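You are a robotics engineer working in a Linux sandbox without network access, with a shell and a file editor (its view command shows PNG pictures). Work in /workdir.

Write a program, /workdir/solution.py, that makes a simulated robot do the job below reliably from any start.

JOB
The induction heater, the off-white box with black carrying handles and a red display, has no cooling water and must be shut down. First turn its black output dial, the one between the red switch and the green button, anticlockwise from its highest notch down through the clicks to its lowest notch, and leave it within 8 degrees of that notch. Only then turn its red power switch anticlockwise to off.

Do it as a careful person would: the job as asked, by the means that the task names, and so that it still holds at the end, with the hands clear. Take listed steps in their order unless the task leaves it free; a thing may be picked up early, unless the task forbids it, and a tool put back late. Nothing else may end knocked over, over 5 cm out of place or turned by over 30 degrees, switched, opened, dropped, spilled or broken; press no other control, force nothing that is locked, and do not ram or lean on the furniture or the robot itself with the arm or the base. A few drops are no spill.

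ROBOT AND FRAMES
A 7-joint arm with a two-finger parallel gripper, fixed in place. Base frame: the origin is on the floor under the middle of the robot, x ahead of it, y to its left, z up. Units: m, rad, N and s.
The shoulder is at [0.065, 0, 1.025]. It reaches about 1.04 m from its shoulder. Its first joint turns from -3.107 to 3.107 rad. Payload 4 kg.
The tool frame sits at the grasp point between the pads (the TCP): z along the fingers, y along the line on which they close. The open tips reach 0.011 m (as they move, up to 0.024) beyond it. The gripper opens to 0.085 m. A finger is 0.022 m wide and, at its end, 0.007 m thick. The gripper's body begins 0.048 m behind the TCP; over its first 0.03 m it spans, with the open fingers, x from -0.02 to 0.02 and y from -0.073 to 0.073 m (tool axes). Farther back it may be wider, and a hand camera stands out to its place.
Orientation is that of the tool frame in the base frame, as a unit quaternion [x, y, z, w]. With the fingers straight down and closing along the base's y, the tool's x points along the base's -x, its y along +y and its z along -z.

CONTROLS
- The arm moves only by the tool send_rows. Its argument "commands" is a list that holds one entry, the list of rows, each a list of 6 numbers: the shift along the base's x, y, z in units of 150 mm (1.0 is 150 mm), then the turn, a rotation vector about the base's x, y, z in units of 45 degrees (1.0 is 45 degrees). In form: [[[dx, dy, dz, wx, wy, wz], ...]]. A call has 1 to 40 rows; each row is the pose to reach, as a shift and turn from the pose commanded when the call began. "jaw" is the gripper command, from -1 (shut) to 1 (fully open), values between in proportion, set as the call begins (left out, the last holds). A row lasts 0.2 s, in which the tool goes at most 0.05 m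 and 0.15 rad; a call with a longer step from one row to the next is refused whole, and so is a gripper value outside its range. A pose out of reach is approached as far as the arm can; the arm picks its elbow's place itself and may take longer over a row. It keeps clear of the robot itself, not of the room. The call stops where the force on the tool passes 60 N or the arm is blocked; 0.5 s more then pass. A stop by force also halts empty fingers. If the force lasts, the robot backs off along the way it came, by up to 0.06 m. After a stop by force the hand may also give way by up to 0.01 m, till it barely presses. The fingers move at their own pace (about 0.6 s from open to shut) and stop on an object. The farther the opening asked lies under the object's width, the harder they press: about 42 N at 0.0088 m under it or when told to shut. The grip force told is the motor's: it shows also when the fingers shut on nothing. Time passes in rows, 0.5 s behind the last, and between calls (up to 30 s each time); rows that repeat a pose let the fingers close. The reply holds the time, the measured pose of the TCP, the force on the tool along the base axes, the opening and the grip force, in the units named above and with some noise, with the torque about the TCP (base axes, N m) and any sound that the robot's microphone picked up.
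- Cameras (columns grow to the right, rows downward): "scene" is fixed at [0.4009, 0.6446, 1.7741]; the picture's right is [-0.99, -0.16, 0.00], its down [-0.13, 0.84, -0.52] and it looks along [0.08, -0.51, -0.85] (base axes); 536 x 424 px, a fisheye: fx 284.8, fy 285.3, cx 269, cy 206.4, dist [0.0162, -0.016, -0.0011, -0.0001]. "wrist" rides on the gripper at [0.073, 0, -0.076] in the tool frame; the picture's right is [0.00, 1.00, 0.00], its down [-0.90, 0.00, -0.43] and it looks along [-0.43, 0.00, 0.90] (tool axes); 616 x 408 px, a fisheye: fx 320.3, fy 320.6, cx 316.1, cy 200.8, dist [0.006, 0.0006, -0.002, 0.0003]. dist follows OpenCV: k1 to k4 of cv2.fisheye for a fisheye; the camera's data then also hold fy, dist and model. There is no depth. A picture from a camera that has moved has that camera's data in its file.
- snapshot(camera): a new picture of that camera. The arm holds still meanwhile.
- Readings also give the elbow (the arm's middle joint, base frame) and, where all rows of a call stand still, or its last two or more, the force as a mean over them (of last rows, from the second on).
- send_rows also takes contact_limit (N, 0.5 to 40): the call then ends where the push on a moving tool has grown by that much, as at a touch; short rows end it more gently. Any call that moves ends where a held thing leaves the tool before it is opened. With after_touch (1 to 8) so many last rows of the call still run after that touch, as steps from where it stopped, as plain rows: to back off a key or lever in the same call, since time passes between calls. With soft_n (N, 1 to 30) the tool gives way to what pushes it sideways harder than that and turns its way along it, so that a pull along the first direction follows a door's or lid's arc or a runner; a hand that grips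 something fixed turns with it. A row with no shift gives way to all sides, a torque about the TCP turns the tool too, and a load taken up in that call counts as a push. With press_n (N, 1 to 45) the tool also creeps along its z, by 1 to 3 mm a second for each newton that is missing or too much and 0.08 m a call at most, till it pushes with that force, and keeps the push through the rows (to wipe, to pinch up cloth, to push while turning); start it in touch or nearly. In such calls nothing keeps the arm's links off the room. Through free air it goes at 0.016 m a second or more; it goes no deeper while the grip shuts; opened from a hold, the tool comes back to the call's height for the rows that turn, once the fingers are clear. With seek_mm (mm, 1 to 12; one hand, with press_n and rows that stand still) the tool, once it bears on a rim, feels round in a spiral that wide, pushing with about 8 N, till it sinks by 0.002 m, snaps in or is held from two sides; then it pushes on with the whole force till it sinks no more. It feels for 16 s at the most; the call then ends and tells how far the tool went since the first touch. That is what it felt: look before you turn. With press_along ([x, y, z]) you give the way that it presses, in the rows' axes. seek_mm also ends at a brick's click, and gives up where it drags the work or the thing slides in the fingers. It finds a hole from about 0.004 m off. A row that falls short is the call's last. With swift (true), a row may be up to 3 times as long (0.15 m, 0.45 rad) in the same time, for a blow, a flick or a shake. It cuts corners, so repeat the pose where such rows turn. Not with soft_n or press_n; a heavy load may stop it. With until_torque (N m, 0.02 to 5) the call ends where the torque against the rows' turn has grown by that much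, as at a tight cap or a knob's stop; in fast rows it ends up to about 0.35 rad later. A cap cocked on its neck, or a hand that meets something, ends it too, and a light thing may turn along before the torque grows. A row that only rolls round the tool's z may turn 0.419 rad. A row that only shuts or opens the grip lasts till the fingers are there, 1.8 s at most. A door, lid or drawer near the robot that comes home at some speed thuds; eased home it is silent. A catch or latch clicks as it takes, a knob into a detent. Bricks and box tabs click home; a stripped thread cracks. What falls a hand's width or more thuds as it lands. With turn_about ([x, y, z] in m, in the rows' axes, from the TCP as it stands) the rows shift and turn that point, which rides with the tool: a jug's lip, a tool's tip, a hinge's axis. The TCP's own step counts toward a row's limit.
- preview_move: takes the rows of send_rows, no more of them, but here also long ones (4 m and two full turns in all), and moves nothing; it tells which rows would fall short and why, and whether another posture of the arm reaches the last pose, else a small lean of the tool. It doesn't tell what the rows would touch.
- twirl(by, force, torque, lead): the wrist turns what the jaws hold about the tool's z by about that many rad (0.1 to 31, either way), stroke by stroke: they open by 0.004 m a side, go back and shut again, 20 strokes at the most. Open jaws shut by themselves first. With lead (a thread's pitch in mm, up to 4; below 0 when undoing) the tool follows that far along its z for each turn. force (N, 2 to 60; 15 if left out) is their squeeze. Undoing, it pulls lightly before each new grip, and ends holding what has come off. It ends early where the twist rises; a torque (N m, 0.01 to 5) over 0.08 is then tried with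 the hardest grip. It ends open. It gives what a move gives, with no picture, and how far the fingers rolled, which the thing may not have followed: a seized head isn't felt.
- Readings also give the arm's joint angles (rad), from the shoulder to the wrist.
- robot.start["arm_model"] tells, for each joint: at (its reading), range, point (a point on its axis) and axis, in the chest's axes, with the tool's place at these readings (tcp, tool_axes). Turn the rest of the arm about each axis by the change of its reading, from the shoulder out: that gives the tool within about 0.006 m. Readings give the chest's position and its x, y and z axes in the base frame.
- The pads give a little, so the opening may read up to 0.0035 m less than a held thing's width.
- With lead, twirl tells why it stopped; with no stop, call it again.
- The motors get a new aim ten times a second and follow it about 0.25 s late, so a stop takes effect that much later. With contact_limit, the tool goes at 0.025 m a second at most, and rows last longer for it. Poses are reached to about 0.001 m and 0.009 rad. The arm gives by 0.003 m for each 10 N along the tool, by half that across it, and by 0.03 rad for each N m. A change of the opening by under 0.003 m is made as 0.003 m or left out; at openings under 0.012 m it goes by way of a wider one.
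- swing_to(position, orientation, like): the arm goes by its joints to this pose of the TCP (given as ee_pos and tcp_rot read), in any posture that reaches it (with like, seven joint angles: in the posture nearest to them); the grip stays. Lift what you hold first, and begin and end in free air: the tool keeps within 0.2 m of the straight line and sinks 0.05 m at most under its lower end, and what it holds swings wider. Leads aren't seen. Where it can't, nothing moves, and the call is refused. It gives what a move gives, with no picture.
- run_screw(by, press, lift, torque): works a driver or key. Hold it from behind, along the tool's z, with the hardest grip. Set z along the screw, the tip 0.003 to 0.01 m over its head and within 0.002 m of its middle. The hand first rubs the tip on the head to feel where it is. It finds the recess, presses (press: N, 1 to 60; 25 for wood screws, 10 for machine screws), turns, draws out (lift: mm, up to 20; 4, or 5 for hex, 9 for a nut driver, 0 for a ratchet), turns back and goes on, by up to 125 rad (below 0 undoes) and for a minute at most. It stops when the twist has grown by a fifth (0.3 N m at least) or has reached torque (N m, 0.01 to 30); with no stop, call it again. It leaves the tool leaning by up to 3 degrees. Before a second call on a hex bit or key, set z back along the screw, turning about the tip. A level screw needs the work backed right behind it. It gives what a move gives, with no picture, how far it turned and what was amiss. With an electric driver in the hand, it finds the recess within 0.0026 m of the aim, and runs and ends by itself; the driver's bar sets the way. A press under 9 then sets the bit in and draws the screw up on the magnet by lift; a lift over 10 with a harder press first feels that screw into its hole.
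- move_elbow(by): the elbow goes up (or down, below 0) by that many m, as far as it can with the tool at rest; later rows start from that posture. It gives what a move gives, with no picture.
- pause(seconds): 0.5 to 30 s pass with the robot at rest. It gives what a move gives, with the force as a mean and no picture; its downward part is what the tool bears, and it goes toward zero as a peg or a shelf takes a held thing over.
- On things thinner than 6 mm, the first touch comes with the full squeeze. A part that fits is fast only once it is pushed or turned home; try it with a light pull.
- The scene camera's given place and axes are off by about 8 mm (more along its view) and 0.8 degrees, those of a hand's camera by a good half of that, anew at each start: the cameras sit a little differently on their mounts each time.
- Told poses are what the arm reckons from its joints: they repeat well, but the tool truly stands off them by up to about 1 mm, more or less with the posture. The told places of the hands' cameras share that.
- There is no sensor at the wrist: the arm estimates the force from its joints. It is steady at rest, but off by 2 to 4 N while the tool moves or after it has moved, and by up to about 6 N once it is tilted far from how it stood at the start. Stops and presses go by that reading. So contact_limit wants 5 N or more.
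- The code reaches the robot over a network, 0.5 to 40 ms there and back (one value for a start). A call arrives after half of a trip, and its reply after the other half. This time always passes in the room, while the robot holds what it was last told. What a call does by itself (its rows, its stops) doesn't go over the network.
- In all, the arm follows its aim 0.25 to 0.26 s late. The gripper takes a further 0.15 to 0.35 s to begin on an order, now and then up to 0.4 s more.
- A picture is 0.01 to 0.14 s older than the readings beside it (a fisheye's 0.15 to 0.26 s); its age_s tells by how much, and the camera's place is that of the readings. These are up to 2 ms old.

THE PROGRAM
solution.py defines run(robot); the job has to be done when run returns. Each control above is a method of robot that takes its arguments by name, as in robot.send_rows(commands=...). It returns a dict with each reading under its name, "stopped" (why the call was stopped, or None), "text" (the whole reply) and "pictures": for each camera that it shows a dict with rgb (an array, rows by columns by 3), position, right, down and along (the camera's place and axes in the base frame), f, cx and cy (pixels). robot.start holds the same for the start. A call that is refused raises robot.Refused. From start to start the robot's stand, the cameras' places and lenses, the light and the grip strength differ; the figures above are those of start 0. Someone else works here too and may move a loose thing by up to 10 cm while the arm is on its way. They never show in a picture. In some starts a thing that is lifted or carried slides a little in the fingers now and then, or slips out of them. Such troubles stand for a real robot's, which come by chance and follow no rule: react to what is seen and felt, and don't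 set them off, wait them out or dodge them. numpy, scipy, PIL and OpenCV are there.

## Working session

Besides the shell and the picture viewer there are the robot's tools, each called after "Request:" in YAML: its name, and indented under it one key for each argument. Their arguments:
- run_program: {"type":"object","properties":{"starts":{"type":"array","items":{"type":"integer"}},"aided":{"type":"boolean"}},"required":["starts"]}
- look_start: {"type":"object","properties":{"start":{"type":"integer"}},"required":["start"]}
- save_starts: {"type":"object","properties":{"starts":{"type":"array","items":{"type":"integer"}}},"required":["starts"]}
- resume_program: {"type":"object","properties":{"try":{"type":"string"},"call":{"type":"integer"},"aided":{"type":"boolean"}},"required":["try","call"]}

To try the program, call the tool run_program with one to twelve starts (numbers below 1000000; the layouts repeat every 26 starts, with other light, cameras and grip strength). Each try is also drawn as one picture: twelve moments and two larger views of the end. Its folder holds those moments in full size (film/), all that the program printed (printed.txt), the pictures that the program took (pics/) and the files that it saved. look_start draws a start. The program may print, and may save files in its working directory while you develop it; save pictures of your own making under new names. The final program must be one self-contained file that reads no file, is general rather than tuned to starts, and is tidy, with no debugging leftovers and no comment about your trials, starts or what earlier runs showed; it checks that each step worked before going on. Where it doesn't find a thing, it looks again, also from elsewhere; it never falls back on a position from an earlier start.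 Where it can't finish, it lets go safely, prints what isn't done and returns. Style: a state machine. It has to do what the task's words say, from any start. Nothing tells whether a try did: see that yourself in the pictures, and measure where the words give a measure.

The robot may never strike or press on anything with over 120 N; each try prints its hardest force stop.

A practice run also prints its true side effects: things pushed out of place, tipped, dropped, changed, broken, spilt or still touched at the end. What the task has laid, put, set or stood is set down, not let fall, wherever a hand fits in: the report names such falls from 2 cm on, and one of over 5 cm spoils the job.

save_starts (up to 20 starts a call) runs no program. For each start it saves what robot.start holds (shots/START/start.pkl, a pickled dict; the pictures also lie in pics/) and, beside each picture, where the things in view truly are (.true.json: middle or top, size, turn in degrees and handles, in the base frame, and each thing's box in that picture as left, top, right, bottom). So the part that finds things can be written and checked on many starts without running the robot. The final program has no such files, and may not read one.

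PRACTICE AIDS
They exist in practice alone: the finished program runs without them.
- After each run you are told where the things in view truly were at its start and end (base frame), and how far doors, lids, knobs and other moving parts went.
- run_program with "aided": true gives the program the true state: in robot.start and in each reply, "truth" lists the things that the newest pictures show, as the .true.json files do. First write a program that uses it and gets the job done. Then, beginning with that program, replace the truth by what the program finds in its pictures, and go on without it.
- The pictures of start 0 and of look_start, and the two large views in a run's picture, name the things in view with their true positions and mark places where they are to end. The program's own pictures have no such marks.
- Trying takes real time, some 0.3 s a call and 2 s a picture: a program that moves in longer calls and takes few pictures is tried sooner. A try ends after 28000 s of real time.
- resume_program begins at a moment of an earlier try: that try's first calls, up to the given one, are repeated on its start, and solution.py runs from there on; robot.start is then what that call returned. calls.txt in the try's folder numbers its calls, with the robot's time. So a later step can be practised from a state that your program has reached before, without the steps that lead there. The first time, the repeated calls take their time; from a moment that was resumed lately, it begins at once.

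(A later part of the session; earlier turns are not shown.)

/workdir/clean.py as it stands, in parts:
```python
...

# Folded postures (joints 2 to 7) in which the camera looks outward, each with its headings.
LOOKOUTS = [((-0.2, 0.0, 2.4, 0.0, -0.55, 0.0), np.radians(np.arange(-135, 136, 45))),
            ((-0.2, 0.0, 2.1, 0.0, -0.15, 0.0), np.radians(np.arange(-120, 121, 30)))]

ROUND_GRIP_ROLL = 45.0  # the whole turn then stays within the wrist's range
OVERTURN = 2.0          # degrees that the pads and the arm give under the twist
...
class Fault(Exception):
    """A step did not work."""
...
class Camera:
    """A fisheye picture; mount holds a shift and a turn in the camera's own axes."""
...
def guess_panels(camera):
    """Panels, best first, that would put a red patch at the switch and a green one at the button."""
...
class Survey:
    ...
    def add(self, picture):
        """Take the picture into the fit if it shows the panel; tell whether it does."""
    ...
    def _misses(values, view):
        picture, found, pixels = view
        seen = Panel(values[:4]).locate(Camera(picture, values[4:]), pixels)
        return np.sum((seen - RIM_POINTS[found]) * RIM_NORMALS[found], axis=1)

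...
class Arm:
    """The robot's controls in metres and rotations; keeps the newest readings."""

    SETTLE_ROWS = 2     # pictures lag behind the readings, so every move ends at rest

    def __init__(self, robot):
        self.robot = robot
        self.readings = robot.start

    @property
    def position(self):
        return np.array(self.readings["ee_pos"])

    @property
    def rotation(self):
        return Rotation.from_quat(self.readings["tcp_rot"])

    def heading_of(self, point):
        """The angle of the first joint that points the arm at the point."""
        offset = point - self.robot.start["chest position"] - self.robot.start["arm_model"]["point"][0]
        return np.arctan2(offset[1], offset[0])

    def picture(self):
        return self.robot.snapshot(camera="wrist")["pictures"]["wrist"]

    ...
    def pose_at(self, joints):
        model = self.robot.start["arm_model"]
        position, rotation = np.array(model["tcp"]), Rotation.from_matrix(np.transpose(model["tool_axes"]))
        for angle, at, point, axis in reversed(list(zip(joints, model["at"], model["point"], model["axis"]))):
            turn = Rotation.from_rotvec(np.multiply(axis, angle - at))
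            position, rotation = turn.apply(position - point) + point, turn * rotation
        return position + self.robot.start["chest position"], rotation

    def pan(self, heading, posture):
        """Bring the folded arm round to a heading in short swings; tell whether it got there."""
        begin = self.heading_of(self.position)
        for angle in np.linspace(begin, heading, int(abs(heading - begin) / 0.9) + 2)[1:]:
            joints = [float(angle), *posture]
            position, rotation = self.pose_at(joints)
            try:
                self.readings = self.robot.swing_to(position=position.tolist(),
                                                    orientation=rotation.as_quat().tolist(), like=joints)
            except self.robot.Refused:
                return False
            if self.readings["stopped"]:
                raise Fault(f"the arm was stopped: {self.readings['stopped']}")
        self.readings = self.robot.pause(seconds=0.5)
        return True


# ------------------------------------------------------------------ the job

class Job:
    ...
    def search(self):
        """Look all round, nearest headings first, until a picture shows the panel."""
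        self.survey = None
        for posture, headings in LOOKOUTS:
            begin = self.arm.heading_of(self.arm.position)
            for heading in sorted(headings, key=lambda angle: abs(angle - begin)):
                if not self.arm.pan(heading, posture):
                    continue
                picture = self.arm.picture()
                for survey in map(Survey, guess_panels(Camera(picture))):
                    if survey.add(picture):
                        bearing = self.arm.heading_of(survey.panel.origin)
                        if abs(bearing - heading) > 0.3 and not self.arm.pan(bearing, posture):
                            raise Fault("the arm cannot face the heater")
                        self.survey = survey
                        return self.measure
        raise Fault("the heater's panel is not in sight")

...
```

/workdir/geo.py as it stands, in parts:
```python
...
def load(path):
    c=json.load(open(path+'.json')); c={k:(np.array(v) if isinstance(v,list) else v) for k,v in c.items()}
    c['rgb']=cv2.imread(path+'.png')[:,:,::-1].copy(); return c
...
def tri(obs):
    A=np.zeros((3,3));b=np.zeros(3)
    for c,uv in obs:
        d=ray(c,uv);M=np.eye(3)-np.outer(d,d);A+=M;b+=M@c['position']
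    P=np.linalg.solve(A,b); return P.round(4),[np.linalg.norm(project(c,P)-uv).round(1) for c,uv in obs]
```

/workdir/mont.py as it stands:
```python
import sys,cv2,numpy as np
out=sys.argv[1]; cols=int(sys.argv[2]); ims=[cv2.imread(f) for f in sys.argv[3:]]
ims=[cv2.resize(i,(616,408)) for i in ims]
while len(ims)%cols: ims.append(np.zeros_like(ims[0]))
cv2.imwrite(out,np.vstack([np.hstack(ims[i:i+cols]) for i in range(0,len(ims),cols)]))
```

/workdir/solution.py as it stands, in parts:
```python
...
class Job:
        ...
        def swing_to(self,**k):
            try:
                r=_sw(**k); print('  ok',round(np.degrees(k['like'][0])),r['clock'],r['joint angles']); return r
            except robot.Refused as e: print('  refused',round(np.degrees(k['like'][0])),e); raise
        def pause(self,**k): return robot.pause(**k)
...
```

Request:
run_program:
  starts: [1060]

```text
start 1060: the program ran to its end; ended at 26 s after 12 calls; force stops 0; side effects: none; picture: runs/009_start1060/film.png
truly, at the start (base frame, m): induction heater output dial middle [0.622, 0.587, 1.123], turned to 120.0 degrees (shut 0.0, open 120.0)
truly, at the end (base frame, m): 
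truly, parts that move: induction heater output dial turns from 0 (shut) to 120 (open) degrees: 120 at the start, 120 to 120 on the way, 120 at the end; induction heater start button slides from 0 (shut) to 4 (open) mm: -0 at the start, -0 to -0 on the way, -0 at the end; induction heater air switch turns from 0 (shut) to 90 (open) degrees: 0 at the start, 0 to 0 on the way, 0 at the end
start [0.3216, 0.3285, 1.2333] [0.932, 0.307, 0.066, 0.883, -0.023, 1.951, 2.264]
  refused 45 it found no way there; nothing moved
  ok 90 8.0 [1.522, -0.199, -0.045, 2.398, -0.002, -0.548, -0.003]
  ok 45 11.6 [0.799, -0.201, 0.014, 2.402, 0.002, -0.552, 0.0]
  ok 0 14.3 [0.012, -0.199, 0.017, 2.4, 0.014, -0.55, -0.01]
  ok 45 18.0 [0.77, -0.201, -0.017, 2.4, 0.0, -0.548, -0.005]
  ok 90 20.6 [1.52, -0.199, -0.04, 2.398, 0.03, -0.55, -0.033]
  refused 135 it found no way there; nothing moved
  ok 45 23.2 [0.791, -0.201, 0.007, 2.4, 0.01, -0.548, -0.01]
  ok 0 25.9 [0.019, -0.201, 0.019, 2.4, 0.005, -0.55, -0.005]
  refused -45 it found no way there; nothing moved
```

```bash
cd /workdir; cp clean.py solution.py; cat > paths.py <<'E'
import pickle,numpy as np,solution as S,types
from geo import *
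np.set_printoptions(precision=3,suppress=True,linewidth=200)
Sx=lambda s:load(f'shots/{s}/pics/000_scene')
print('mast foot',tri([(Sx(0),(397,252)),(Sx(4),(340,359)),(Sx(5),(188,214))]))
starts=[pickle.load(open(f'shots/{s}/start.pkl','rb')) for s in range(40)]
arm=S.Arm(types.SimpleNamespace(start=starts[0]))
Q=[d['joint angles'] for d in starts]+[[0.932, 0.307, 0.066, 0.883, -0.023, 1.951, 2.264]]
def path(a,b):
    P=np.array([arm.pose_at(a+(b-a)*t)[0] for t in np.linspace(0,1,21)])
    d=P[-1]-P[0];t=np.clip((P-P[0])@d/(d@d),0,1)
    return min(P[0,2],P[-1,2])-P[:,2].min(), np.linalg.norm(P-P[0]-t[:,None]*d,axis=1).max(), np.hypot(P[:,0]-.06,P[:,1]).max()
for post in [(-.2,0,2.4,0,-.55,0),(-.2,0,2.1,0,-.15,0),(0,0,2.25,0,-.6,0),(0,0,2.4,0,-.75,0),(0.05,0,2.45,0,-.9,0),(-.05,0,2.1,0,-.4,0),(0,0,2.1,0,-.5,0)]:
    out=[]
    for q in Q:
        q=np.array(q);h=arm.heading_of(arm.pose_at(q)[0]);h=round(h/(np.pi/4))*np.pi/4
        out.append(path(q,np.r_[h,post]))
    out=np.array(out);print(post,arm.pose_at(np.r_[0,post])[0],'max',out.max(0),'1060',out[-1],'n sink>.05',(out[:,0]>.05).sum(),'dev>.2',(out[:,1]>.2).sum())
E
python3 paths.py; python3 mont.py pics/m.png 2 runs/009_start1060/film/{00,11}*.png runs/009_start1060/pics/000_wrist.png shots/17/pics/000_wrist.png
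```

```text
mast foot (array([-0.061,  0.174,  0.752]), [np.float64(3.3), np.float64(4.3), np.float64(4.9)])
(-0.2, 0, 2.4, 0, -0.55, 0) [0.539 0.001 1.228] max [0.072 0.112 0.549] 1060 [0.049 0.086 0.549] n sink>.05 24 dev>.2 0
(-0.2, 0, 2.1, 0, -0.15, 0) [0.578 0.001 1.28 ] max [0.049 0.101 0.548] 1060 [0.023 0.068 0.548] n sink>.05 0 dev>.2 0
(0, 0, 2.25, 0, -0.6, 0) [0.613 0.001 1.224] max [0.074 0.111 0.6  ] 1060 [0.057 0.073 0.6  ] n sink>.05 27 dev>.2 0
(0, 0, 2.4, 0, -0.75, 0) [0.581 0.001 1.189] max [0.064 0.12  0.589] 1060 [0.047 0.085 0.589] n sink>.05 21 dev>.2 0
(0.05, 0, 2.45, 0, -0.9, 0) [0.579 0.001 1.184] max [0.069 0.133 0.6  ] 1060 [0.054 0.1   0.6  ] n sink>.05 27 dev>.2 0
(-0.05, 0, 2.1, 0, -0.4, 0) [0.626 0.001 1.276] max [0.06  0.113 0.598] 1060 [0.038 0.08  0.598] n sink>.05 6 dev>.2 0
(0, 0, 2.1, 0, -0.5, 0) [0.641 0.001 1.278] max [0.063 0.119 0.616] 1060 [0.042 0.086 0.616] n sink>.05 9 dev>.2 0
```

View /workdir/pics/m.png

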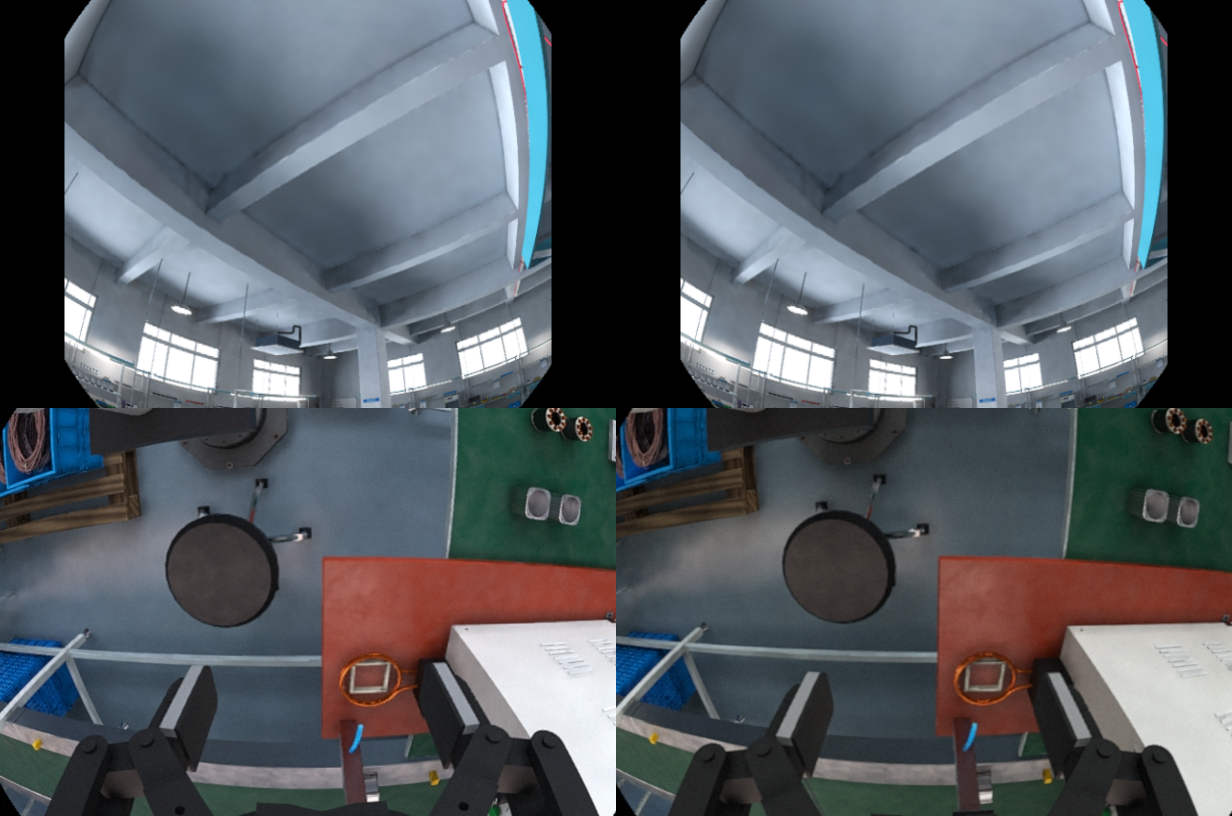

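```bash
cd /workdir; cat > dev_tail.py <<'E'

def run(robot):
    arm=Arm(robot); out=[]
    P=[(-0.05,0,2.3,0,-0.6,0),(-0.2,0,2.1,0,-0.15,0),(-0.2,0,2.4,0,-0.55,0),(0.1,0,2.35,0,-0.85,0)]
    begin=round(arm.heading_of(arm.position)/(np.pi/4))
    seq=[begin]+list(range(begin+1,3))+list(range(1,-3,-1))
    for h in seq:
        for i,p in enumerate(P):
            q=[h*np.pi/4,*p]; pos,rot=arm.pose_at(q)
            try:
                t=arm.readings['clock'];arm.readings=robot.swing_to(position=pos.tolist(),orientation=rot.as_quat().tolist(),like=q)
                out.append(f"{h*45}:P{i}({arm.readings['clock']-t:.0f}s,{np.abs(np.subtract(arm.readings['joint angles'],q)).max():.2f})");break
            except robot.Refused as e: pass
        else: out.append(f'{h*45}:NONE')
    print(*out)
E
cat clean.py dev_tail.py > solution.py
```

```text
(no output)
```

Request:
run_program:
  starts: [1060,1045,1059,1044,1040,1063]

```text
start 1060: the program ran to its end; ended at 22 s after 6 calls; force stops 0; side effects: none; picture: runs/010_start1060/film.png
truly, at the start (base frame, m): induction heater output dial middle [0.622, 0.587, 1.123], turned to 120.0 degrees (shut 0.0, open 120.0)
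truly, at the end (base frame, m): 
truly, parts that move: induction heater output dial turns from 0 (shut) to 120 (open) degrees: 120 at the start, 120 to 120 on the way, 120 at the end; induction heater start button slides from 0 (shut) to 4 (open) mm: -0 at the start, -0 to -0 on the way, -0 at the end; induction heater air switch turns from 0 (shut) to 90 (open) degrees: 0 at the start, 0 to 0 on the way, 0 at the end
45:P0(8s,0.14) 90:P0(2s,0.10) 45:P0(3s,0.03) 0:P0(3s,0.01) -45:P0(3s,0.19) -90:P0(3s,0.03)

start 1045: the program ran to its end; ended at 25 s after 7 calls; force stops 0; side effects: none; picture: runs/010_start1045/film.png
truly, at the start (base frame, m): induction heater output dial middle [0.636, -0.572, 1.123], turned to 120.0 degrees (shut 0.0, open 120.0); induction heater power switch middle [0.637, -0.516, 1.123], turned to 90.0 degrees (shut 0.0, open 90.0)
truly, at the end (base frame, m): induction heater output dial middle [0.636, -0.572, 1.123], turned to 120.0 degrees (shut 0.0, open 120.0); induction heater power switch middle [0.637, -0.516, 1.123], turned to 90.0 degrees (shut 0.0, open 90.0)
truly, parts that move: induction heater output dial turns from 0 (shut) to 120 (open) degrees: 120 at the start, 120 to 120 on the way, 120 at the end; induction heater power switch turns from 0 (shut) to 90 (open) degrees: 90 at the start, 90 to 90 on the way, 90 at the end; induction heater start button slides from 0 (shut) to 4 (open) mm: -0 at the start, -0 to -0 on the way, -0 at the end; induction heater air switch turns from 0 (shut) to 90 (open) degrees: 0 at the start, 0 to 0 on the way, 0 at the end
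0:P0(9s,0.09) 45:P0(3s,0.10) 90:P0(3s,0.06) 45:P0(3s,0.05) 0:P0(3s,0.04) -45:P0(3s,0.04) -90:P0(3s,0.07)

start 1059: the program ran to its end; ended at 19 s after 5 calls; force stops 0; side effects: none; picture: runs/010_start1059/film.png
truly, at the start (base frame, m): induction heater output dial middle [0.622, 0.587, 1.123], turned to 120.0 degrees (shut 0.0, open 120.0); induction heater power switch middle [0.566, 0.587, 1.123], turned to 90.0 degrees (shut 0.0, open 90.0)
truly, at the end (base frame, m): induction heater output dial middle [0.622, 0.587, 1.123], turned to 120.0 degrees (shut 0.0, open 120.0); induction heater power switch middle [0.566, 0.587, 1.123], turned to 90.0 degrees (shut 0.0, open 90.0)
truly, parts that move: induction heater output dial turns from 0 (shut) to 120 (open) degrees: 120 at the start, 120 to 120 on the way, 120 at the end; induction heater power switch turns from 0 (shut) to 90 (open) degrees: 90 at the start, 90 to 90 on the way, 90 at the end; induction heater start button slides from 0 (shut) to 4 (open) mm: -0 at the start, -0 to -0 on the way, -0 at the end; induction heater air switch turns from 0 (shut) to 90 (open) degrees: 0 at the start, 0 to 0 on the way, 0 at the end
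90:P0(8s,0.07) 45:P0(3s,0.02) 0:P0(3s,0.02) -45:P0(3s,0.19) -90:P0(3s,0.11)

start 1044: the program ran to its end; ended at 19 s after 5 calls; force stops 0; side effects: none; picture: runs/010_start1044/film.png
truly, at the start (base frame, m): induction heater output dial middle [0.622, 0.637, 1.123], turned to 120.0 degrees (shut 0.0, open 120.0); induction heater power switch middle [0.566, 0.637, 1.123], turned to 90.0 degrees (shut 0.0, open 90.0)
truly, at the end (base frame, m): induction heater output dial middle [0.622, 0.637, 1.123], turned to 120.0 degrees (shut 0.0, open 120.0); induction heater power switch middle [0.566, 0.637, 1.123], turned to 90.0 degrees (shut 0.0, open 90.0)
truly, parts that move: induction heater output dial turns from 0 (shut) to 120 (open) degrees: 120 at the start, 120 to 120 on the way, 120 at the end; induction heater power switch turns from 0 (shut) to 90 (open) degrees: 90 at the start, 90 to 90 on the way, 90 at the end; induction heater air switch turns from 0 (shut) to 90 (open) degrees: 0 at the start, 0 to 0 on the way, 0 at the end
90:P0(8s,0.02) 45:P0(3s,0.08) 0:P0(3s,0.06) -45:P0(3s,0.08) -90:P0(3s,0.04)

start 1040: the program ran to its end; ended at 26 s after 7 calls; force stops 0; side effects: none; picture: runs/010_start1040/film.png
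truly, at the start (base frame, m): induction heater output dial middle [0.572, 0.637, 1.123], turned to 120.0 degrees (shut 0.0, open 120.0); induction heater power switch middle [0.516, 0.637, 1.123], turned to 90.0 degrees (shut 0.0, open 90.0)
truly, at the end (base frame, m): induction heater output dial middle [0.572, 0.637, 1.123], turned to 120.0 degrees (shut 0.0, open 120.0); induction heater power switch middle [0.516, 0.637, 1.123], turned to 90.0 degrees (shut 0.0, open 90.0)
truly, parts that move: induction heater output dial turns from 0 (shut) to 120 (open) degrees: 120 at the start, 120 to 120 on the way, 120 at the end; induction heater power switch turns from 0 (shut) to 90 (open) degrees: 90 at the start, 90 to 90 on the way, 90 at the end; induction heater start button slides from 0 (shut) to 4 (open) mm: -0 at the start, -0 to -0 on the way, -0 at the end; induction heater air switch turns from 0 (shut) to 90 (open) degrees: 0 at the start, 0 to 0 on the way, 0 at the end
0:P0(8s,0.17) 45:P0(3s,0.03) 90:P0(4s,0.10) 45:P0(3s,0.03) 0:P0(3s,0.01) -45:P0(3s,0.19) -90:P0(3s,0.00)

start 1063: the program ran to its end; ended at 19 s after 5 calls; force stops 0; side effects: none; picture: runs/010_start1063/film.png
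truly, at the start (base frame, m): induction heater output dial middle [0.622, 0.587, 1.123], turned to 120.0 degrees (shut 0.0, open 120.0); induction heater power switch middle [0.566, 0.587, 1.123], turned to 90.0 degrees (shut 0.0, open 90.0)
truly, at the end (base frame, m): induction heater output dial middle [0.622, 0.587, 1.123], turned to 120.0 degrees (shut 0.0, open 120.0); induction heater power switch middle [0.566, 0.587, 1.123], turned to 90.0 degrees (shut 0.0, open 90.0)
truly, parts that move: induction heater output dial turns from 0 (shut) to 120 (open) degrees: 120 at the start, 120 to 120 on the way, 120 at the end; induction heater power switch turns from 0 (shut) to 90 (open) degrees: 90 at the start, 90 to 90 on the way, 90 at the end; induction heater start button slides from 0 (shut) to 4 (open) mm: -0 at the start, -0 to -0 on the way, -0 at the end; induction heater air switch turns from 0 (shut) to 90 (open) degrees: 0 at the start, 0 to 0 on the way, 0 at the end
90:P0(8s,0.04) 45:P0(3s,0.10) 0:P0(3s,0.09) -45:P0(3s,0.05) -90:P0(3s,0.12)
```

```bash
cd /workdir; python3 - <<'E'
s=open('clean.py').read()
old=s[s.index("# Folded postures"):s.index("ROUND_GRIP_ROLL")]
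s=s.replace(old,'''# Folded postures (joints 2 to 7) in which the camera looks outward.
UPRIGHT = (-0.05, 0.0, 2.30, 0.0, -0.60, 0.0)
HIGH = (-0.20, 0.0, 2.10, 0.0, -0.15, 0.0)
LOW = (0.10, 0.0, 2.35, 0.0, -0.85, 0.0)
# Each sweep of the search: its postures in order of preference, and its headings.
SWEEPS = [((UPRIGHT, HIGH, LOW), np.radians(np.arange(-135, 136, 45))),
          ((HIGH, LOW, UPRIGHT), np.radians(np.arange(-120, 121, 30)))]

''')
old=s[s.index("    def heading_of(self, point):"):s.index("    def picture(self):")]
s=s.replace(old,'''    @property
    def heading(self):
        """The hand's bearing about the first joint."""
        offset = self.position - self.robot.start["chest position"] - self.robot.start["arm_model"]["point"][0]
        return np.arctan2(offset[1], offset[0])

''')
old=s[s.index("    def pan(self, heading, posture):"):s.index("# ------------------------------------------------------------------ the job")]
s=s.replace(old,'''    def swing(self, joints):
        """Go to these joint angles; tell whether the robot found a way."""
        position, rotation = self.pose_at(joints)
        try:
            self.readings = self.robot.swing_to(position=position.tolist(),
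                                                orientation=rotation.as_quat().tolist(), like=joints)
        except self.robot.Refused:
            return False
        if self.readings["stopped"]:
            raise Fault(f"the arm was stopped: {self.readings['stopped']}")
        return True

    def pan(self, heading, postures):
        """Bring the folded arm round to a heading in short swings; tell whether it got there."""
        begin = self.heading
        for angle in np.linspace(begin, heading, int(abs(heading - begin) / 0.9) + 2)[1:]:
            if not any(self.swing([float(angle), *posture]) for posture in postures):
                return False
        self.readings = self.robot.pause(seconds=0.5)
        return True


''')
old=s[s.index("        for posture, headings in LOOKOUTS:"):s.index("        raise Fault(\"the heater's panel is not in sight\")")]
s=s.replace(old,'''        for postures, headings in SWEEPS:
            for heading in headings[np.argsort(np.abs(headings - self.arm.heading))]:
                if not self.arm.pan(heading, postures):
                    continue
                picture = self.arm.picture()
                for survey in map(Survey, guess_panels(Camera(picture))):
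                    if survey.add(picture):
                        self.survey = survey
                        return self.measure
''')
open('clean.py','w').write(s)
E
cat > dev_tail.py <<'E'

_send=Arm.send; _open=Arm.set_opening
def _log(tag,r): print('   ',tag,r['ee_pos'],'F',r['force'],'T',r['ft_torque'],'w',r['width'],r['stopped'], r['joint angles'])
def send(self,*a,**k):
    _send(self,*a,**k)
    if 'contact_limit' in k or 'until_torque' in k: _log('in' if 'contact_limit' in k else 'turn',self.readings)
def op(self,w):
    x=_open(self,w)
    if w==0: _log('shut',self.readings)
    return x
Arm.send=send;Arm.set_opening=op
SWEEPS=SWEEPS[1:]
E
cat clean.py dev_tail.py > solution.py; python3 - <<'E'
import sys;sys.path.insert(0,'/workdir')
import glob,numpy as np,solution as S
from geo import load
np.set_printoptions(precision=1,suppress=True,linewidth=200)
T=np.array([[.572,.649,1.123],[.622,.649,1.123],[.622,.599,1.123],[.6485,-.572,1.123]])
for d in sorted(glob.glob('runs/008_*')):
    sv=None;L=[]
    for f in sorted(glob.glob(d+'/pics/*_wrist.png'))[1:]:
        p=load(f[:-4])
        if sv is None:
            for s in map(S.Survey,S.guess_panels(S.Camera(p))):
                if s.add(p): sv=s;break
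            continue
        sv.add(p); e=sv.panel.origin-T; L.append(e[np.linalg.norm(e,axis=1).argmin()]*1000)
    v=np.r_[sv.panel.pose,sv.mount]
    print(d[-4:],L[3],L[4],L[-1],'yaw %.2f'%(((np.degrees(v[3])+45)%90)-45),sv.mount*1000,'inl',[int(100*np.sum(abs(sv._misses(v,w))<.001)/len(S.RIM_POINTS)) for w in sv.views])
E
```

```text
1040 [ 0.3  0.1 -0.5] [ 0.3 -0.2 -0.4] [ 0.2 -0.4 -0.4] yaw 0.02 [ 6.5  2.7 -9.2  1.   8.9  2.7] inl [78, 93, 89, 90, 82, 94, 95, 95]
1043 [ 2.1 -0.2  0. ] [2.  0.1 0.1] [1.8 0.4 0.2] yaw 0.06 [  2.7  -0.5  -8.7 -10.1  -8.3  -2.2] inl [81, 92, 81, 89, 80, 90, 93, 95]
1044 [-0.3 -1.2 -0.3] [-0.2 -0.7 -0.3] [-0.2 -0.4 -0.3] yaw 0.19 [-1.7 -3.6 -1.5 -8.   0.9  4.2] inl [81, 93, 87, 89, 81, 94, 94, 95]
1045 [-0.   0.6  1.6] [-0.1  0.6  1.6] [-0.4  0.6  1.6] yaw -0.11 [ -4.7   1.7 -10.1  -1.5  16.    2.1] inl [81, 93, 88, 88, 82, 94, 94, 96]
1047 [ 2.1 -0.2 -1.4] [ 2.1  0.1 -1.4] [ 2.  -0.3 -1.3] yaw -0.18 [ -6.2  -0.9 -10.3  -0.4  -2.6 -10.3] inl [82, 90, 65, 85, 83, 94, 94, 96]
1048 [0.5 0.5 0.4] [0.5 0.8 0.4] [0.4 0.7 0.4] yaw 0.15 [-1.4  1.1  1.5  4.1  3.8 -5.5] inl [65, 93, 85, 89, 80, 94, 94, 94]
1049 [-0.4 -0.9  0.2] [-0.5 -0.5  0.2] [-0.5 -0.7  0.2] yaw 0.09 [  2.2   1.8   3.4 -10.5   1.4   3.8] inl [83, 92, 89, 84, 80, 94, 94, 95]
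1051 [ 0.7 -0.9 -0.6] [ 0.8 -0.7 -0.6] [ 0.8 -0.7 -0.6] yaw -0.02 [-1.2  2.9 -6.3 -5.4  3.9  3.2] inl [70, 86, 89, 89, 82, 94, 94, 95]
1056 [-0.7  0.1  0.1] [-0.6  0.3  0. ] [-0.6  0.4  0. ] yaw 0.09 [-4.2 -0.2 -6.8 -5.  -1.8 -5.5] inl [78, 93, 89, 89, 82, 85, 94, 95]
1059 [ 0.1 -0.2  0.1] [0.1 0.  0.1] [ 0.1 -0.1  0.1] yaw 0.12 [  3.7   2.3 -16.8   2.1   7.9  -1.1] inl [76, 93, 88, 89, 82, 95, 94, 95]
1060 [ 0.  -0.6  1. ] [ 0.1 -0.9  1. ] [ 0.1 -0.8  1. ] yaw -0.04 [-1.9  0.2 -5.8  5.8  8.4  9.3] inl [83, 93, 86, 83, 82, 94, 94, 95]
1063 [-1.2  0.4  0.8] [-1.2  0.1  0.7] [-1.1 -0.1  0.7] yaw 0.07 [-2.2  2.6  3.9 -0.4 -0.3 -2.1] inl [82, 93, 87, 88, 79, 95, 94, 95]
```

Request:
run_program:
  starts: [1043,1047,1045]

```text
start 1043: the program ran to its end; ended at 72 s after 32 calls; force stops 0; side effects: none; picture: runs/011_start1043/film.png
truly, at the start (base frame, m): induction heater output dial middle [0.572, 0.637, 1.123], turned to 120.0 degrees (shut 0.0, open 120.0); induction heater power switch middle [0.516, 0.637, 1.123], turned to 90.0 degrees (shut 0.0, open 90.0)
truly, at the end (base frame, m): induction heater output dial middle [0.572, 0.637, 1.123], turned to 0.0 degrees (shut 0.0, open 120.0); induction heater power switch middle [0.516, 0.637, 1.123], turned to -0.0 degrees (shut 0.0, open 90.0); induction heater start button middle [0.628, 0.644, 1.123], slid to -0.0 (shut 0.0, open 0.004); induction heater air switch middle [0.684, 0.637, 1.123], turned to 0.0 degrees (shut 0.0, open 90.0)
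truly, parts that move: induction heater output dial turns from 0 (shut) to 120 (open) degrees: 120 at the start, -0 to 120 on the way, 0 at the end; induction heater power switch turns from 0 (shut) to 90 (open) degrees: 90 at the start, -0 to 90 on the way, -0 at the end; induction heater start button slides from 0 (shut) to 4 (open) mm: -0 at the start, -0 to -0 on the way, -0 at the end; induction heater air switch turns from 0 (shut) to 90 (open) degrees: 0 at the start, 0 to 0 on the way, 0 at the end
panel found, dial's foot at [0.5733 0.6484 1.1232]
dial at 59.9 deg, switch at 44.8 deg, display lit
    in [0.5733, 0.6193, 1.1231] F [-1.0, -1.3, -3.5] T [0.49, -0.3, -0.2] w 0.0432 None [0.805, 0.942, 0.546, 1.227, 0.977, -1.368, -1.876]
    shut [0.5732, 0.6194, 1.1234] F [-1.8, -1.2, -2.9] T [0.3, -0.34, -0.38] w 0.028 None [0.805, 0.942, 0.546, 1.227, 0.977, -1.368, -1.874]
    turn [0.5728, 0.6198, 1.1236] F [-1.1, -0.4, -1.2] T [0.56, -0.12, -0.2] w 0.028 None [0.969, 1.061, 0.958, 1.232, 0.71, -1.553, 0.084]
dial at -60.2 deg, switch at 45.8 deg, display lit
    in [0.5167, 0.6165, 1.1236] F [-0.8, -0.6, -3.4] T [0.47, -0.38, -0.19] w 0.0295 None [0.85, 0.838, 0.475, 1.435, 0.997, -1.354, -1.759]
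    shut [0.5172, 0.6162, 1.123] F [-0.6, -1.0, -3.7] T [0.59, -1.01, -0.22] w 0.01 None [0.85, 0.84, 0.476, 1.435, 0.998, -1.354, -1.745]
    turn [0.5175, 0.6164, 1.1234] F [3.0, 0.0, -4.3] T [0.8, 0.2, -0.29] w 0.01 None [1.014, 0.911, 0.791, 1.456, 0.836, -1.496, -0.271]
dial at -59.2 deg, switch at -45.6 deg, display dark
done: the output dial is at its lowest notch and the power switch is off

start 1047: the program ran to its end; ended at 74 s after 38 calls; force stops 0; side effects: none; picture: runs/011_start1047/film.png
truly, at the start (base frame, m): induction heater output dial middle [0.622, 0.637, 1.123], turned to 120.0 degrees (shut 0.0, open 120.0); induction heater power switch middle [0.566, 0.637, 1.123], turned to 90.0 degrees (shut 0.0, open 90.0)
truly, at the end (base frame, m): induction heater output dial middle [0.622, 0.637, 1.123], turned to -0.0 degrees (shut 0.0, open 120.0); induction heater power switch middle [0.566, 0.637, 1.123], turned to -0.0 degrees (shut 0.0, open 90.0); induction heater start button middle [0.678, 0.644, 1.123], slid to -0.0 (shut 0.0, open 0.004); induction heater air switch middle [0.734, 0.637, 1.123], turned to 0.0 degrees (shut 0.0, open 90.0)
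truly, parts that move: induction heater output dial turns from 0 (shut) to 120 (open) degrees: 120 at the start, -0 to 120 on the way, -0 at the end; induction heater power switch turns from 0 (shut) to 90 (open) degrees: 90 at the start, -0 to 90 on the way, -0 at the end; induction heater start button slides from 0 (shut) to 4 (open) mm: -0 at the start, -0 to -0 on the way, -0 at the end; induction heater air switch turns from 0 (shut) to 90 (open) degrees: 0 at the start, 0 to 0 on the way, 0 at the end
panel found, dial's foot at [0.6238 0.651  1.1212]
dial at 59.5 deg, switch at 45.6 deg, display lit
    in [0.623, 0.6201, 1.1212] F [5.6, -1.8, 4.3] T [-0.44, 0.26, 0.98] w 0.0435 None [0.724, 1.042, 0.548, 1.005, 0.981, -1.349, -1.986]
    shut [0.623, 0.6201, 1.1217] F [5.4, -1.3, 4.5] T [-0.86, 0.31, 0.8] w 0.028 None [0.724, 1.042, 0.548, 1.005, 0.981, -1.347, -1.986]
    turn [0.6234, 0.62, 1.1217] F [6.4, -0.1, 2.7] T [-0.22, 0.4, 0.8] w 0.028 None [0.85, 1.133, 0.935, 1.007, 0.709, -1.492, -0.01]
dial at -60.6 deg, switch at 45.5 deg, display lit
    in [0.5667, 0.6172, 1.1209] F [5.1, -1.7, 3.5] T [-0.57, 0.02, 0.93] w 0.0295 None [0.787, 0.918, 0.483, 1.265, 1.007, -1.342, -1.843]
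    shut [0.5665, 0.6172, 1.1211] F [4.4, -1.5, 4.7] T [-0.86, 0.03, 1.08] w 0.01 None [0.787, 0.918, 0.483, 1.265, 1.005, -1.344, -1.838]
    turn [0.568, 0.6173, 1.1208] F [6.5, 2.3, 4.1] T [-0.47, 0.72, 0.64] w 0.0105 None [0.911, 0.986, 0.766, 1.271, 0.84, -1.473, -0.346]
dial at -59.7 deg, switch at -45.1 deg, display dark
done: the output dial is at its lowest notch and the power switch is off

start 1045: the program ran to its end; ended at 74 s after 32 calls; force stops 0; side effects: none; picture: runs/011_start1045/film.png
truly, at the start (base frame, m): induction heater output dial middle [0.636, -0.572, 1.123], turned to 120.0 degrees (shut 0.0, open 120.0); induction heater power switch middle [0.637, -0.516, 1.123], turned to 90.0 degrees (shut 0.0, open 90.0)
truly, at the end (base frame, m): induction heater output dial middle [0.636, -0.572, 1.123], turned to -0.0 degrees (shut 0.0, open 120.0); induction heater power switch middle [0.637, -0.516, 1.123], turned to -0.0 degrees (shut 0.0, open 90.0); induction heater start button middle [0.644, -0.628, 1.123], slid to -0.0 (shut 0.0, open 0.004); induction heater air switch middle [0.637, -0.684, 1.123], turned to 0.0 degrees (shut 0.0, open 90.0)
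truly, parts that move: induction heater output dial turns from 0 (shut) to 120 (open) degrees: 120 at the start, -0 to 120 on the way, -0 at the end; induction heater power switch turns from 0 (shut) to 90 (open) degrees: 90 at the start, -0 to 90 on the way, -0 at the end; induction heater start button slides from 0 (shut) to 4 (open) mm: -0 at the start, -0 to -0 on the way, -0 at the end; induction heater air switch turns from 0 (shut) to 90 (open) degrees: 0 at the start, 0 to 0 on the way, 0 at the end
panel found, dial's foot at [ 0.6483 -0.5712  1.1247]
dial at 59.9 deg, switch at 45.7 deg, display lit
    in [0.6187, -0.5712, 1.1239] F [-0.5, -1.2, -1.0] T [-0.01, -0.43, -0.07] w 0.0433 None [-0.932, 0.991, 0.52, 1.107, 1.042, -1.45, -1.932]
    shut [0.6187, -0.5713, 1.1241] F [0.0, -0.5, -1.0] T [0.05, -0.04, -0.45] w 0.0281 None [-0.932, 0.991, 0.52, 1.107, 1.042, -1.45, -1.932]
    turn [0.6187, -0.5721, 1.1242] F [-0.7, -3.4, 0.1] T [0.38, -0.24, -0.2] w 0.0281 None [-0.798, 1.063, 0.859, 1.126, 0.806, -1.585, 0.079]
dial at -59.8 deg, switch at 45.1 deg, display lit
    in [0.6148, -0.5154, 1.1242] F [-1.8, 0.2, -0.3] T [0.04, -0.27, -0.47] w 0.0304 None [-0.888, 0.869, 0.449, 1.361, 1.075, -1.44, -1.785]
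    shut [0.6146, -0.5156, 1.124] F [-2.4, -0.1, -2.1] T [-0.01, -0.12, -0.25] w 0.0099 None [-0.894, 0.874, 0.449, 1.351, 1.08, -1.447, -1.789]
    turn [0.6146, -0.516, 1.124] F [-0.8, -2.5, -0.6] T [0.91, -0.3, -0.51] w 0.0099 None [-0.766, 0.922, 0.703, 1.363, 0.944, -1.564, -0.288]
dial at -59.4 deg, switch at -45.2 deg, display dark
done: the output dial is at its lowest notch and the power switch is off
```

```bash
cd /workdir; cp clean.py solution.py; python3 -m pyflakes solution.py 2>/dev/null; awk 'length>120' solution.py; sed -n 1,75p solution.py; sed -n '/^class Arm/,$p' solution.py
```

```text
"""Shut down the induction heater: output dial to its lowest notch, then power switch to off.

The hand camera finds the heater's front panel. Views from several sides give the panel's place
together with the error of the camera's mount. Each knob is then gripped on its axis and turned
by the angle that its pointer shows; the pointer is read again before the next step begins.

Panel coordinates: the origin lies on the face at the dial's axis, x runs to the right, y up, and
"out" is the height over the face. Knob angles and hand rolls are degrees clockwise from upright.
"""
import itertools
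from dataclasses import dataclass

import cv2
import numpy as np
from scipy.ndimage import gaussian_filter1d, map_coordinates
from scipy.optimize import least_squares
from scipy.spatial.transform import Rotation

UP = np.array([0.0, 0.0, 1.0])


@dataclass(frozen=True)
class Knob:
    name: str
    x: float            # place of its axis on the panel
    goal: float         # pointer angle to reach
    tolerance: float    # degrees
    is_bar: bool        # a bar is gripped across its pointer, a round knob at any roll
    widths: tuple       # least and most opening of a good grip
    opening: float      # clears this knob and its neighbours
    grip_out: float     # TCP over the face; keeps the finger tips off the collar and hub


# The heater's front panel.
DIAL = Knob("output dial", 0.0, -60.0, 4.0, False, (0.021, 0.033), 0.043, 0.030)
SWITCH = Knob("power switch", -0.056, -45.0, 5.0, True, (0.004, 0.015), 0.030, 0.034)
BUTTON_X, BUTTON_RADIUS, AIR_SWITCH_X = 0.056, 0.014, 0.112
COLLAR_RADIUS, KNOB_HEIGHT = 0.0188, 0.025
DISPLAY = (-0.0729, 0.0914, 0.0480, 0.0939)     # left, right, bottom, top
LAYOUT = (-0.080, 0.135, -0.026, 0.102)         # encloses the display and the controls

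# Hand poses before the panel: x, y, out, then roll, pitch and yaw.
STAND_OFF = (-0.040, 0.0, 0.200, 0, 0, 0)
SURVEY_POSES = [STAND_OFF,
                (-0.050, -0.010, 0.110, 0, 0, -25),
                (-0.010, 0.025, 0.100, -90, 0, 0),
                (-0.020, 0.000, 0.110, 40, 0, 0)]
READING_POSES = [(-0.025, -0.030, 0.090, 0, 15, 0),
                 (-0.010, -0.020, 0.100, 0, 5, 0),
                 (-0.040, -0.045, 0.110, 0, 20, -8)]
CLEAR_OUT = 0.070       # from here outward the fingers pass over all controls

# Folded postures (joints 2 to 7) in which the camera looks outward.
UPRIGHT = (-0.05, 0.0, 2.30, 0.0, -0.60, 0.0)
HIGH = (-0.20, 0.0, 2.10, 0.0, -0.15, 0.0)
LOW = (0.10, 0.0, 2.35, 0.0, -0.85, 0.0)
# Each sweep of the search: its postures in order of preference, and its headings.
SWEEPS = [((UPRIGHT, HIGH, LOW), np.radians(np.arange(-135, 136, 45))),
          ((HIGH, LOW, UPRIGHT), np.radians(np.arange(-120, 121, 30)))]

ROUND_GRIP_ROLL = 45.0  # the whole turn then stays within the wrist's range
OVERTURN = 2.0          # degrees that the pads and the arm give under the twist
TORQUE_LIMIT = 1.0      # N m; ends a turn
TOUCH_LIMIT = 10.0      # N; ends the approach to a knob
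MAX_GRIPS = 4           # for each knob
MAX_FAULTS = 3


class Fault(Exception):
    """A step did not work."""


def wrap(degrees):
    return (degrees + 180.0) % 360.0 - 180.0

class Arm:
    """The robot's controls in metres and rotations; keeps the newest readings."""

    SETTLE_ROWS = 2     # pictures lag behind the readings, so every move ends at rest

    def __init__(self, robot):
        self.robot = robot
        self.readings = robot.start

    @property
    def position(self):
        return np.array(self.readings["ee_pos"])

    @property
    def rotation(self):
        return Rotation.from_quat(self.readings["tcp_rot"])

    @property
    def heading(self):
        """The hand's bearing about the first joint."""
        offset = self.position - self.robot.start["chest position"] - self.robot.start["arm_model"]["point"][0]
        return np.arctan2(offset[1], offset[0])

    def picture(self):
        return self.robot.snapshot(camera="wrist")["pictures"]["wrist"]

    def send(self, shift, turn, stride=0.03, arc=0.12, **options):
        count = int(max(np.linalg.norm(shift) / stride, np.linalg.norm(turn) / arc)) + 1
        count = min(count, 40 - self.SETTLE_ROWS)
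        last = np.r_[np.divide(shift, 0.15), np.divide(turn, np.pi / 4)]
        rows = [(last * min(row / count, 1)).tolist() for row in range(1, count + 1 + self.SETTLE_ROWS)]
        self.readings = self.robot.send_rows(commands=[rows], **options)

    def move(self, position, rotation, **options):
        self.send(position - self.position, (rotation * self.rotation.inv()).as_rotvec(), **options)
        if self.readings["stopped"]:
            raise Fault(f"the hand was stopped: {self.readings['stopped']}")
        if np.linalg.norm(position - self.position) > 0.006 or (rotation * self.rotation.inv()).magnitude() > 0.06:
            raise Fault("the hand fell short of its pose")

    def set_opening(self, width):
        self.readings = self.robot.send_rows(commands=[[[0.0] * 6] * 5], jaw=width / 0.0425 - 1)
        return self.readings["width"]

    def pose_at(self, joints):
        model = self.robot.start["arm_model"]
        position, rotation = np.array(model["tcp"]), Rotation.from_matrix(np.transpose(model["tool_axes"]))
        for angle, at, point, axis in reversed(list(zip(joints, model["at"], model["point"], model["axis"]))):
            turn = Rotation.from_rotvec(np.multiply(axis, angle - at))
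            position, rotation = turn.apply(position - point) + point, turn * rotation
        return position + self.robot.start["chest position"], rotation

    def swing(self, joints):
        """Go to these joint angles; tell whether the robot found a way."""
        position, rotation = self.pose_at(joints)
        try:
            self.readings = self.robot.swing_to(position=position.tolist(),
                                                orientation=rotation.as_quat().tolist(), like=joints)
        except self.robot.Refused:
            return False
        if self.readings["stopped"]:
            raise Fault(f"the arm was stopped: {self.readings['stopped']}")
        return True

    def pan(self, heading, postures):
        """Bring the folded arm round to a heading in short swings; tell whether it got there."""
        begin = self.heading
        for angle in np.linspace(begin, heading, int(abs(heading - begin) / 0.9) + 2)[1:]:
            if not any(self.swing([float(angle), *posture]) for posture in postures):
                return False
        self.readings = self.robot.pause(seconds=0.5)
        return True


# ------------------------------------------------------------------ the job

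class Job:
    """A state machine: each state is a method that returns the next state, or None at the end."""

    def __init__(self, robot):
        self.robot = robot
        self.arm = Arm(robot)
        self.survey = None
        self.knob = DIAL            # the knob being worked on
        self.angle = None           # its pointer as last read
        self.left = [DIAL, SWITCH]  # knobs not yet seen at their goals
        self.grips = {DIAL: 0, SWITCH: 0}
        self.faults = 0

    def run(self):
        state = self.search
        while state:
            try:
                state = state()
            except (Fault, self.robot.Refused) as fault:
                print(f"{state.__name__}: {fault}")
                self.faults += 1
                if state == self.finish:
                    state = self.report
                else:
                    state = self.recover if self.faults <= MAX_FAULTS else self.finish

    def go(self, *pose, **options):
        self.arm.move(*self.survey.panel.hand_pose(*pose), **options)

    def let_go(self):
        """If the fingers are among the controls, open them and draw them straight out."""
        panel = self.survey.panel
        if panel.height(self.arm.position) > CLEAR_OUT - 0.005:
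            return
        if not any(self.arm.set_opening(self.knob.opening) > self.knob.opening - 0.005 for _ in range(3)):
            raise Fault("the fingers did not open")
        way_out = (panel.height(self.arm.position) - CLEAR_OUT) * panel.inward
        self.arm.move(self.arm.position + way_out, self.arm.rotation, stride=0.012)

    def search(self):
        """Look all round, nearest headings first, until a picture shows the panel."""
        self.survey = None
        for postures, headings in SWEEPS:
            for heading in headings[np.argsort(np.abs(headings - self.arm.heading))]:
                if not self.arm.pan(heading, postures):
                    continue
                picture = self.arm.picture()
                for survey in map(Survey, guess_panels(Camera(picture))):
                    if survey.add(picture):
                        self.survey = survey
                        return self.measure
        raise Fault("the heater's panel is not in sight")

    def measure(self):
        """View the panel with the hand rolled and tilted, which tells its place from the mount's error."""
        for pose in SURVEY_POSES:
            self.go(*pose)
            if not any(self.survey.add(self.arm.picture()) for _ in range(2)):
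                raise Fault("the panel is not where it was seen")
        print(f"panel found, dial's foot at {self.survey.panel.origin.round(4)}")
        return self.inspect

    def inspect(self):
        """Read both pointers and take up the first knob that is not at its goal."""
        for pose in READING_POSES:
            self.go(*pose)
            picture = self.arm.picture()
            if not self.survey.add(picture):
                continue
            camera, panel = self.survey.camera(picture), self.survey.panel
            angles = {knob: read_pointer(camera, panel, knob) for knob in (DIAL, SWITCH)}
            if None not in angles.values():
                break
        else:
            raise Fault("the pointers cannot be read")
        lit = display_is_lit(camera, panel)
        print(f"dial at {angles[DIAL]:.1f} deg, switch at {angles[SWITCH]:.1f} deg,",
              "display lit" if lit else "display dark")
        self.left = [knob for knob, angle in angles.items()
                     if abs(angle - knob.goal) > knob.tolerance or (knob is SWITCH and lit)]
        if not self.left or self.grips[self.left[0]] >= MAX_GRIPS:
            return self.finish
        self.knob, self.angle = self.left[0], angles[self.left[0]]
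        return self.grip

    def grip(self):
        """Slide the fingers over the knob along its axis and shut them; their opening confirms the hold."""
        knob = self.knob
        self.grips[knob] += 1
        roll = self.angle if knob.is_bar else ROUND_GRIP_ROLL
        self.go(knob.x, 0, CLEAR_OUT, roll)
        if abs(self.arm.set_opening(knob.opening) - knob.opening) > 0.005:
            raise Fault("the fingers did not take their opening")
        self.go(knob.x, 0, knob.grip_out, roll, stride=0.005, contact_limit=TOUCH_LIMIT)
        width = self.arm.set_opening(0.0)
        if not knob.widths[0] < width < knob.widths[1]:
            raise Fault(f"the fingers shut to {width:.4f} m, which is not the {knob.name}")
        return self.turn

    def turn(self):
        """Roll the hand about the knob's axis; a rising twist ends the turn, so nothing is forced."""
        sweep = self.knob.goal - self.angle - OVERTURN
        self.arm.send(np.zeros(3), np.radians(sweep) * self.survey.panel.inward, arc=0.07, until_torque=TORQUE_LIMIT)
        if self.arm.readings["stopped"]:
            print(f"turning the {self.knob.name} ended early: {self.arm.readings['stopped']}")
        return self.release

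    def release(self):
        self.let_go()
        return self.inspect

    def recover(self):
        """Get clear and begin again with a fresh look."""
        if self.survey:
            self.let_go()
            self.go(*STAND_OFF)
        return self.search

    def finish(self):
        """Take the hand clear, whether or not the job is done."""
        if self.survey:
            self.let_go()
            self.go(*STAND_OFF)
        return self.report

    def report(self):
        if self.left:
            print("not done: " + ", ".join(f"the {knob.name} is not confirmed at its goal" for knob in self.left))
        else:
            print("done: the output dial is at its lowest notch and the power switch is off")
        return None


def run(robot):
    Job(robot).run()
```

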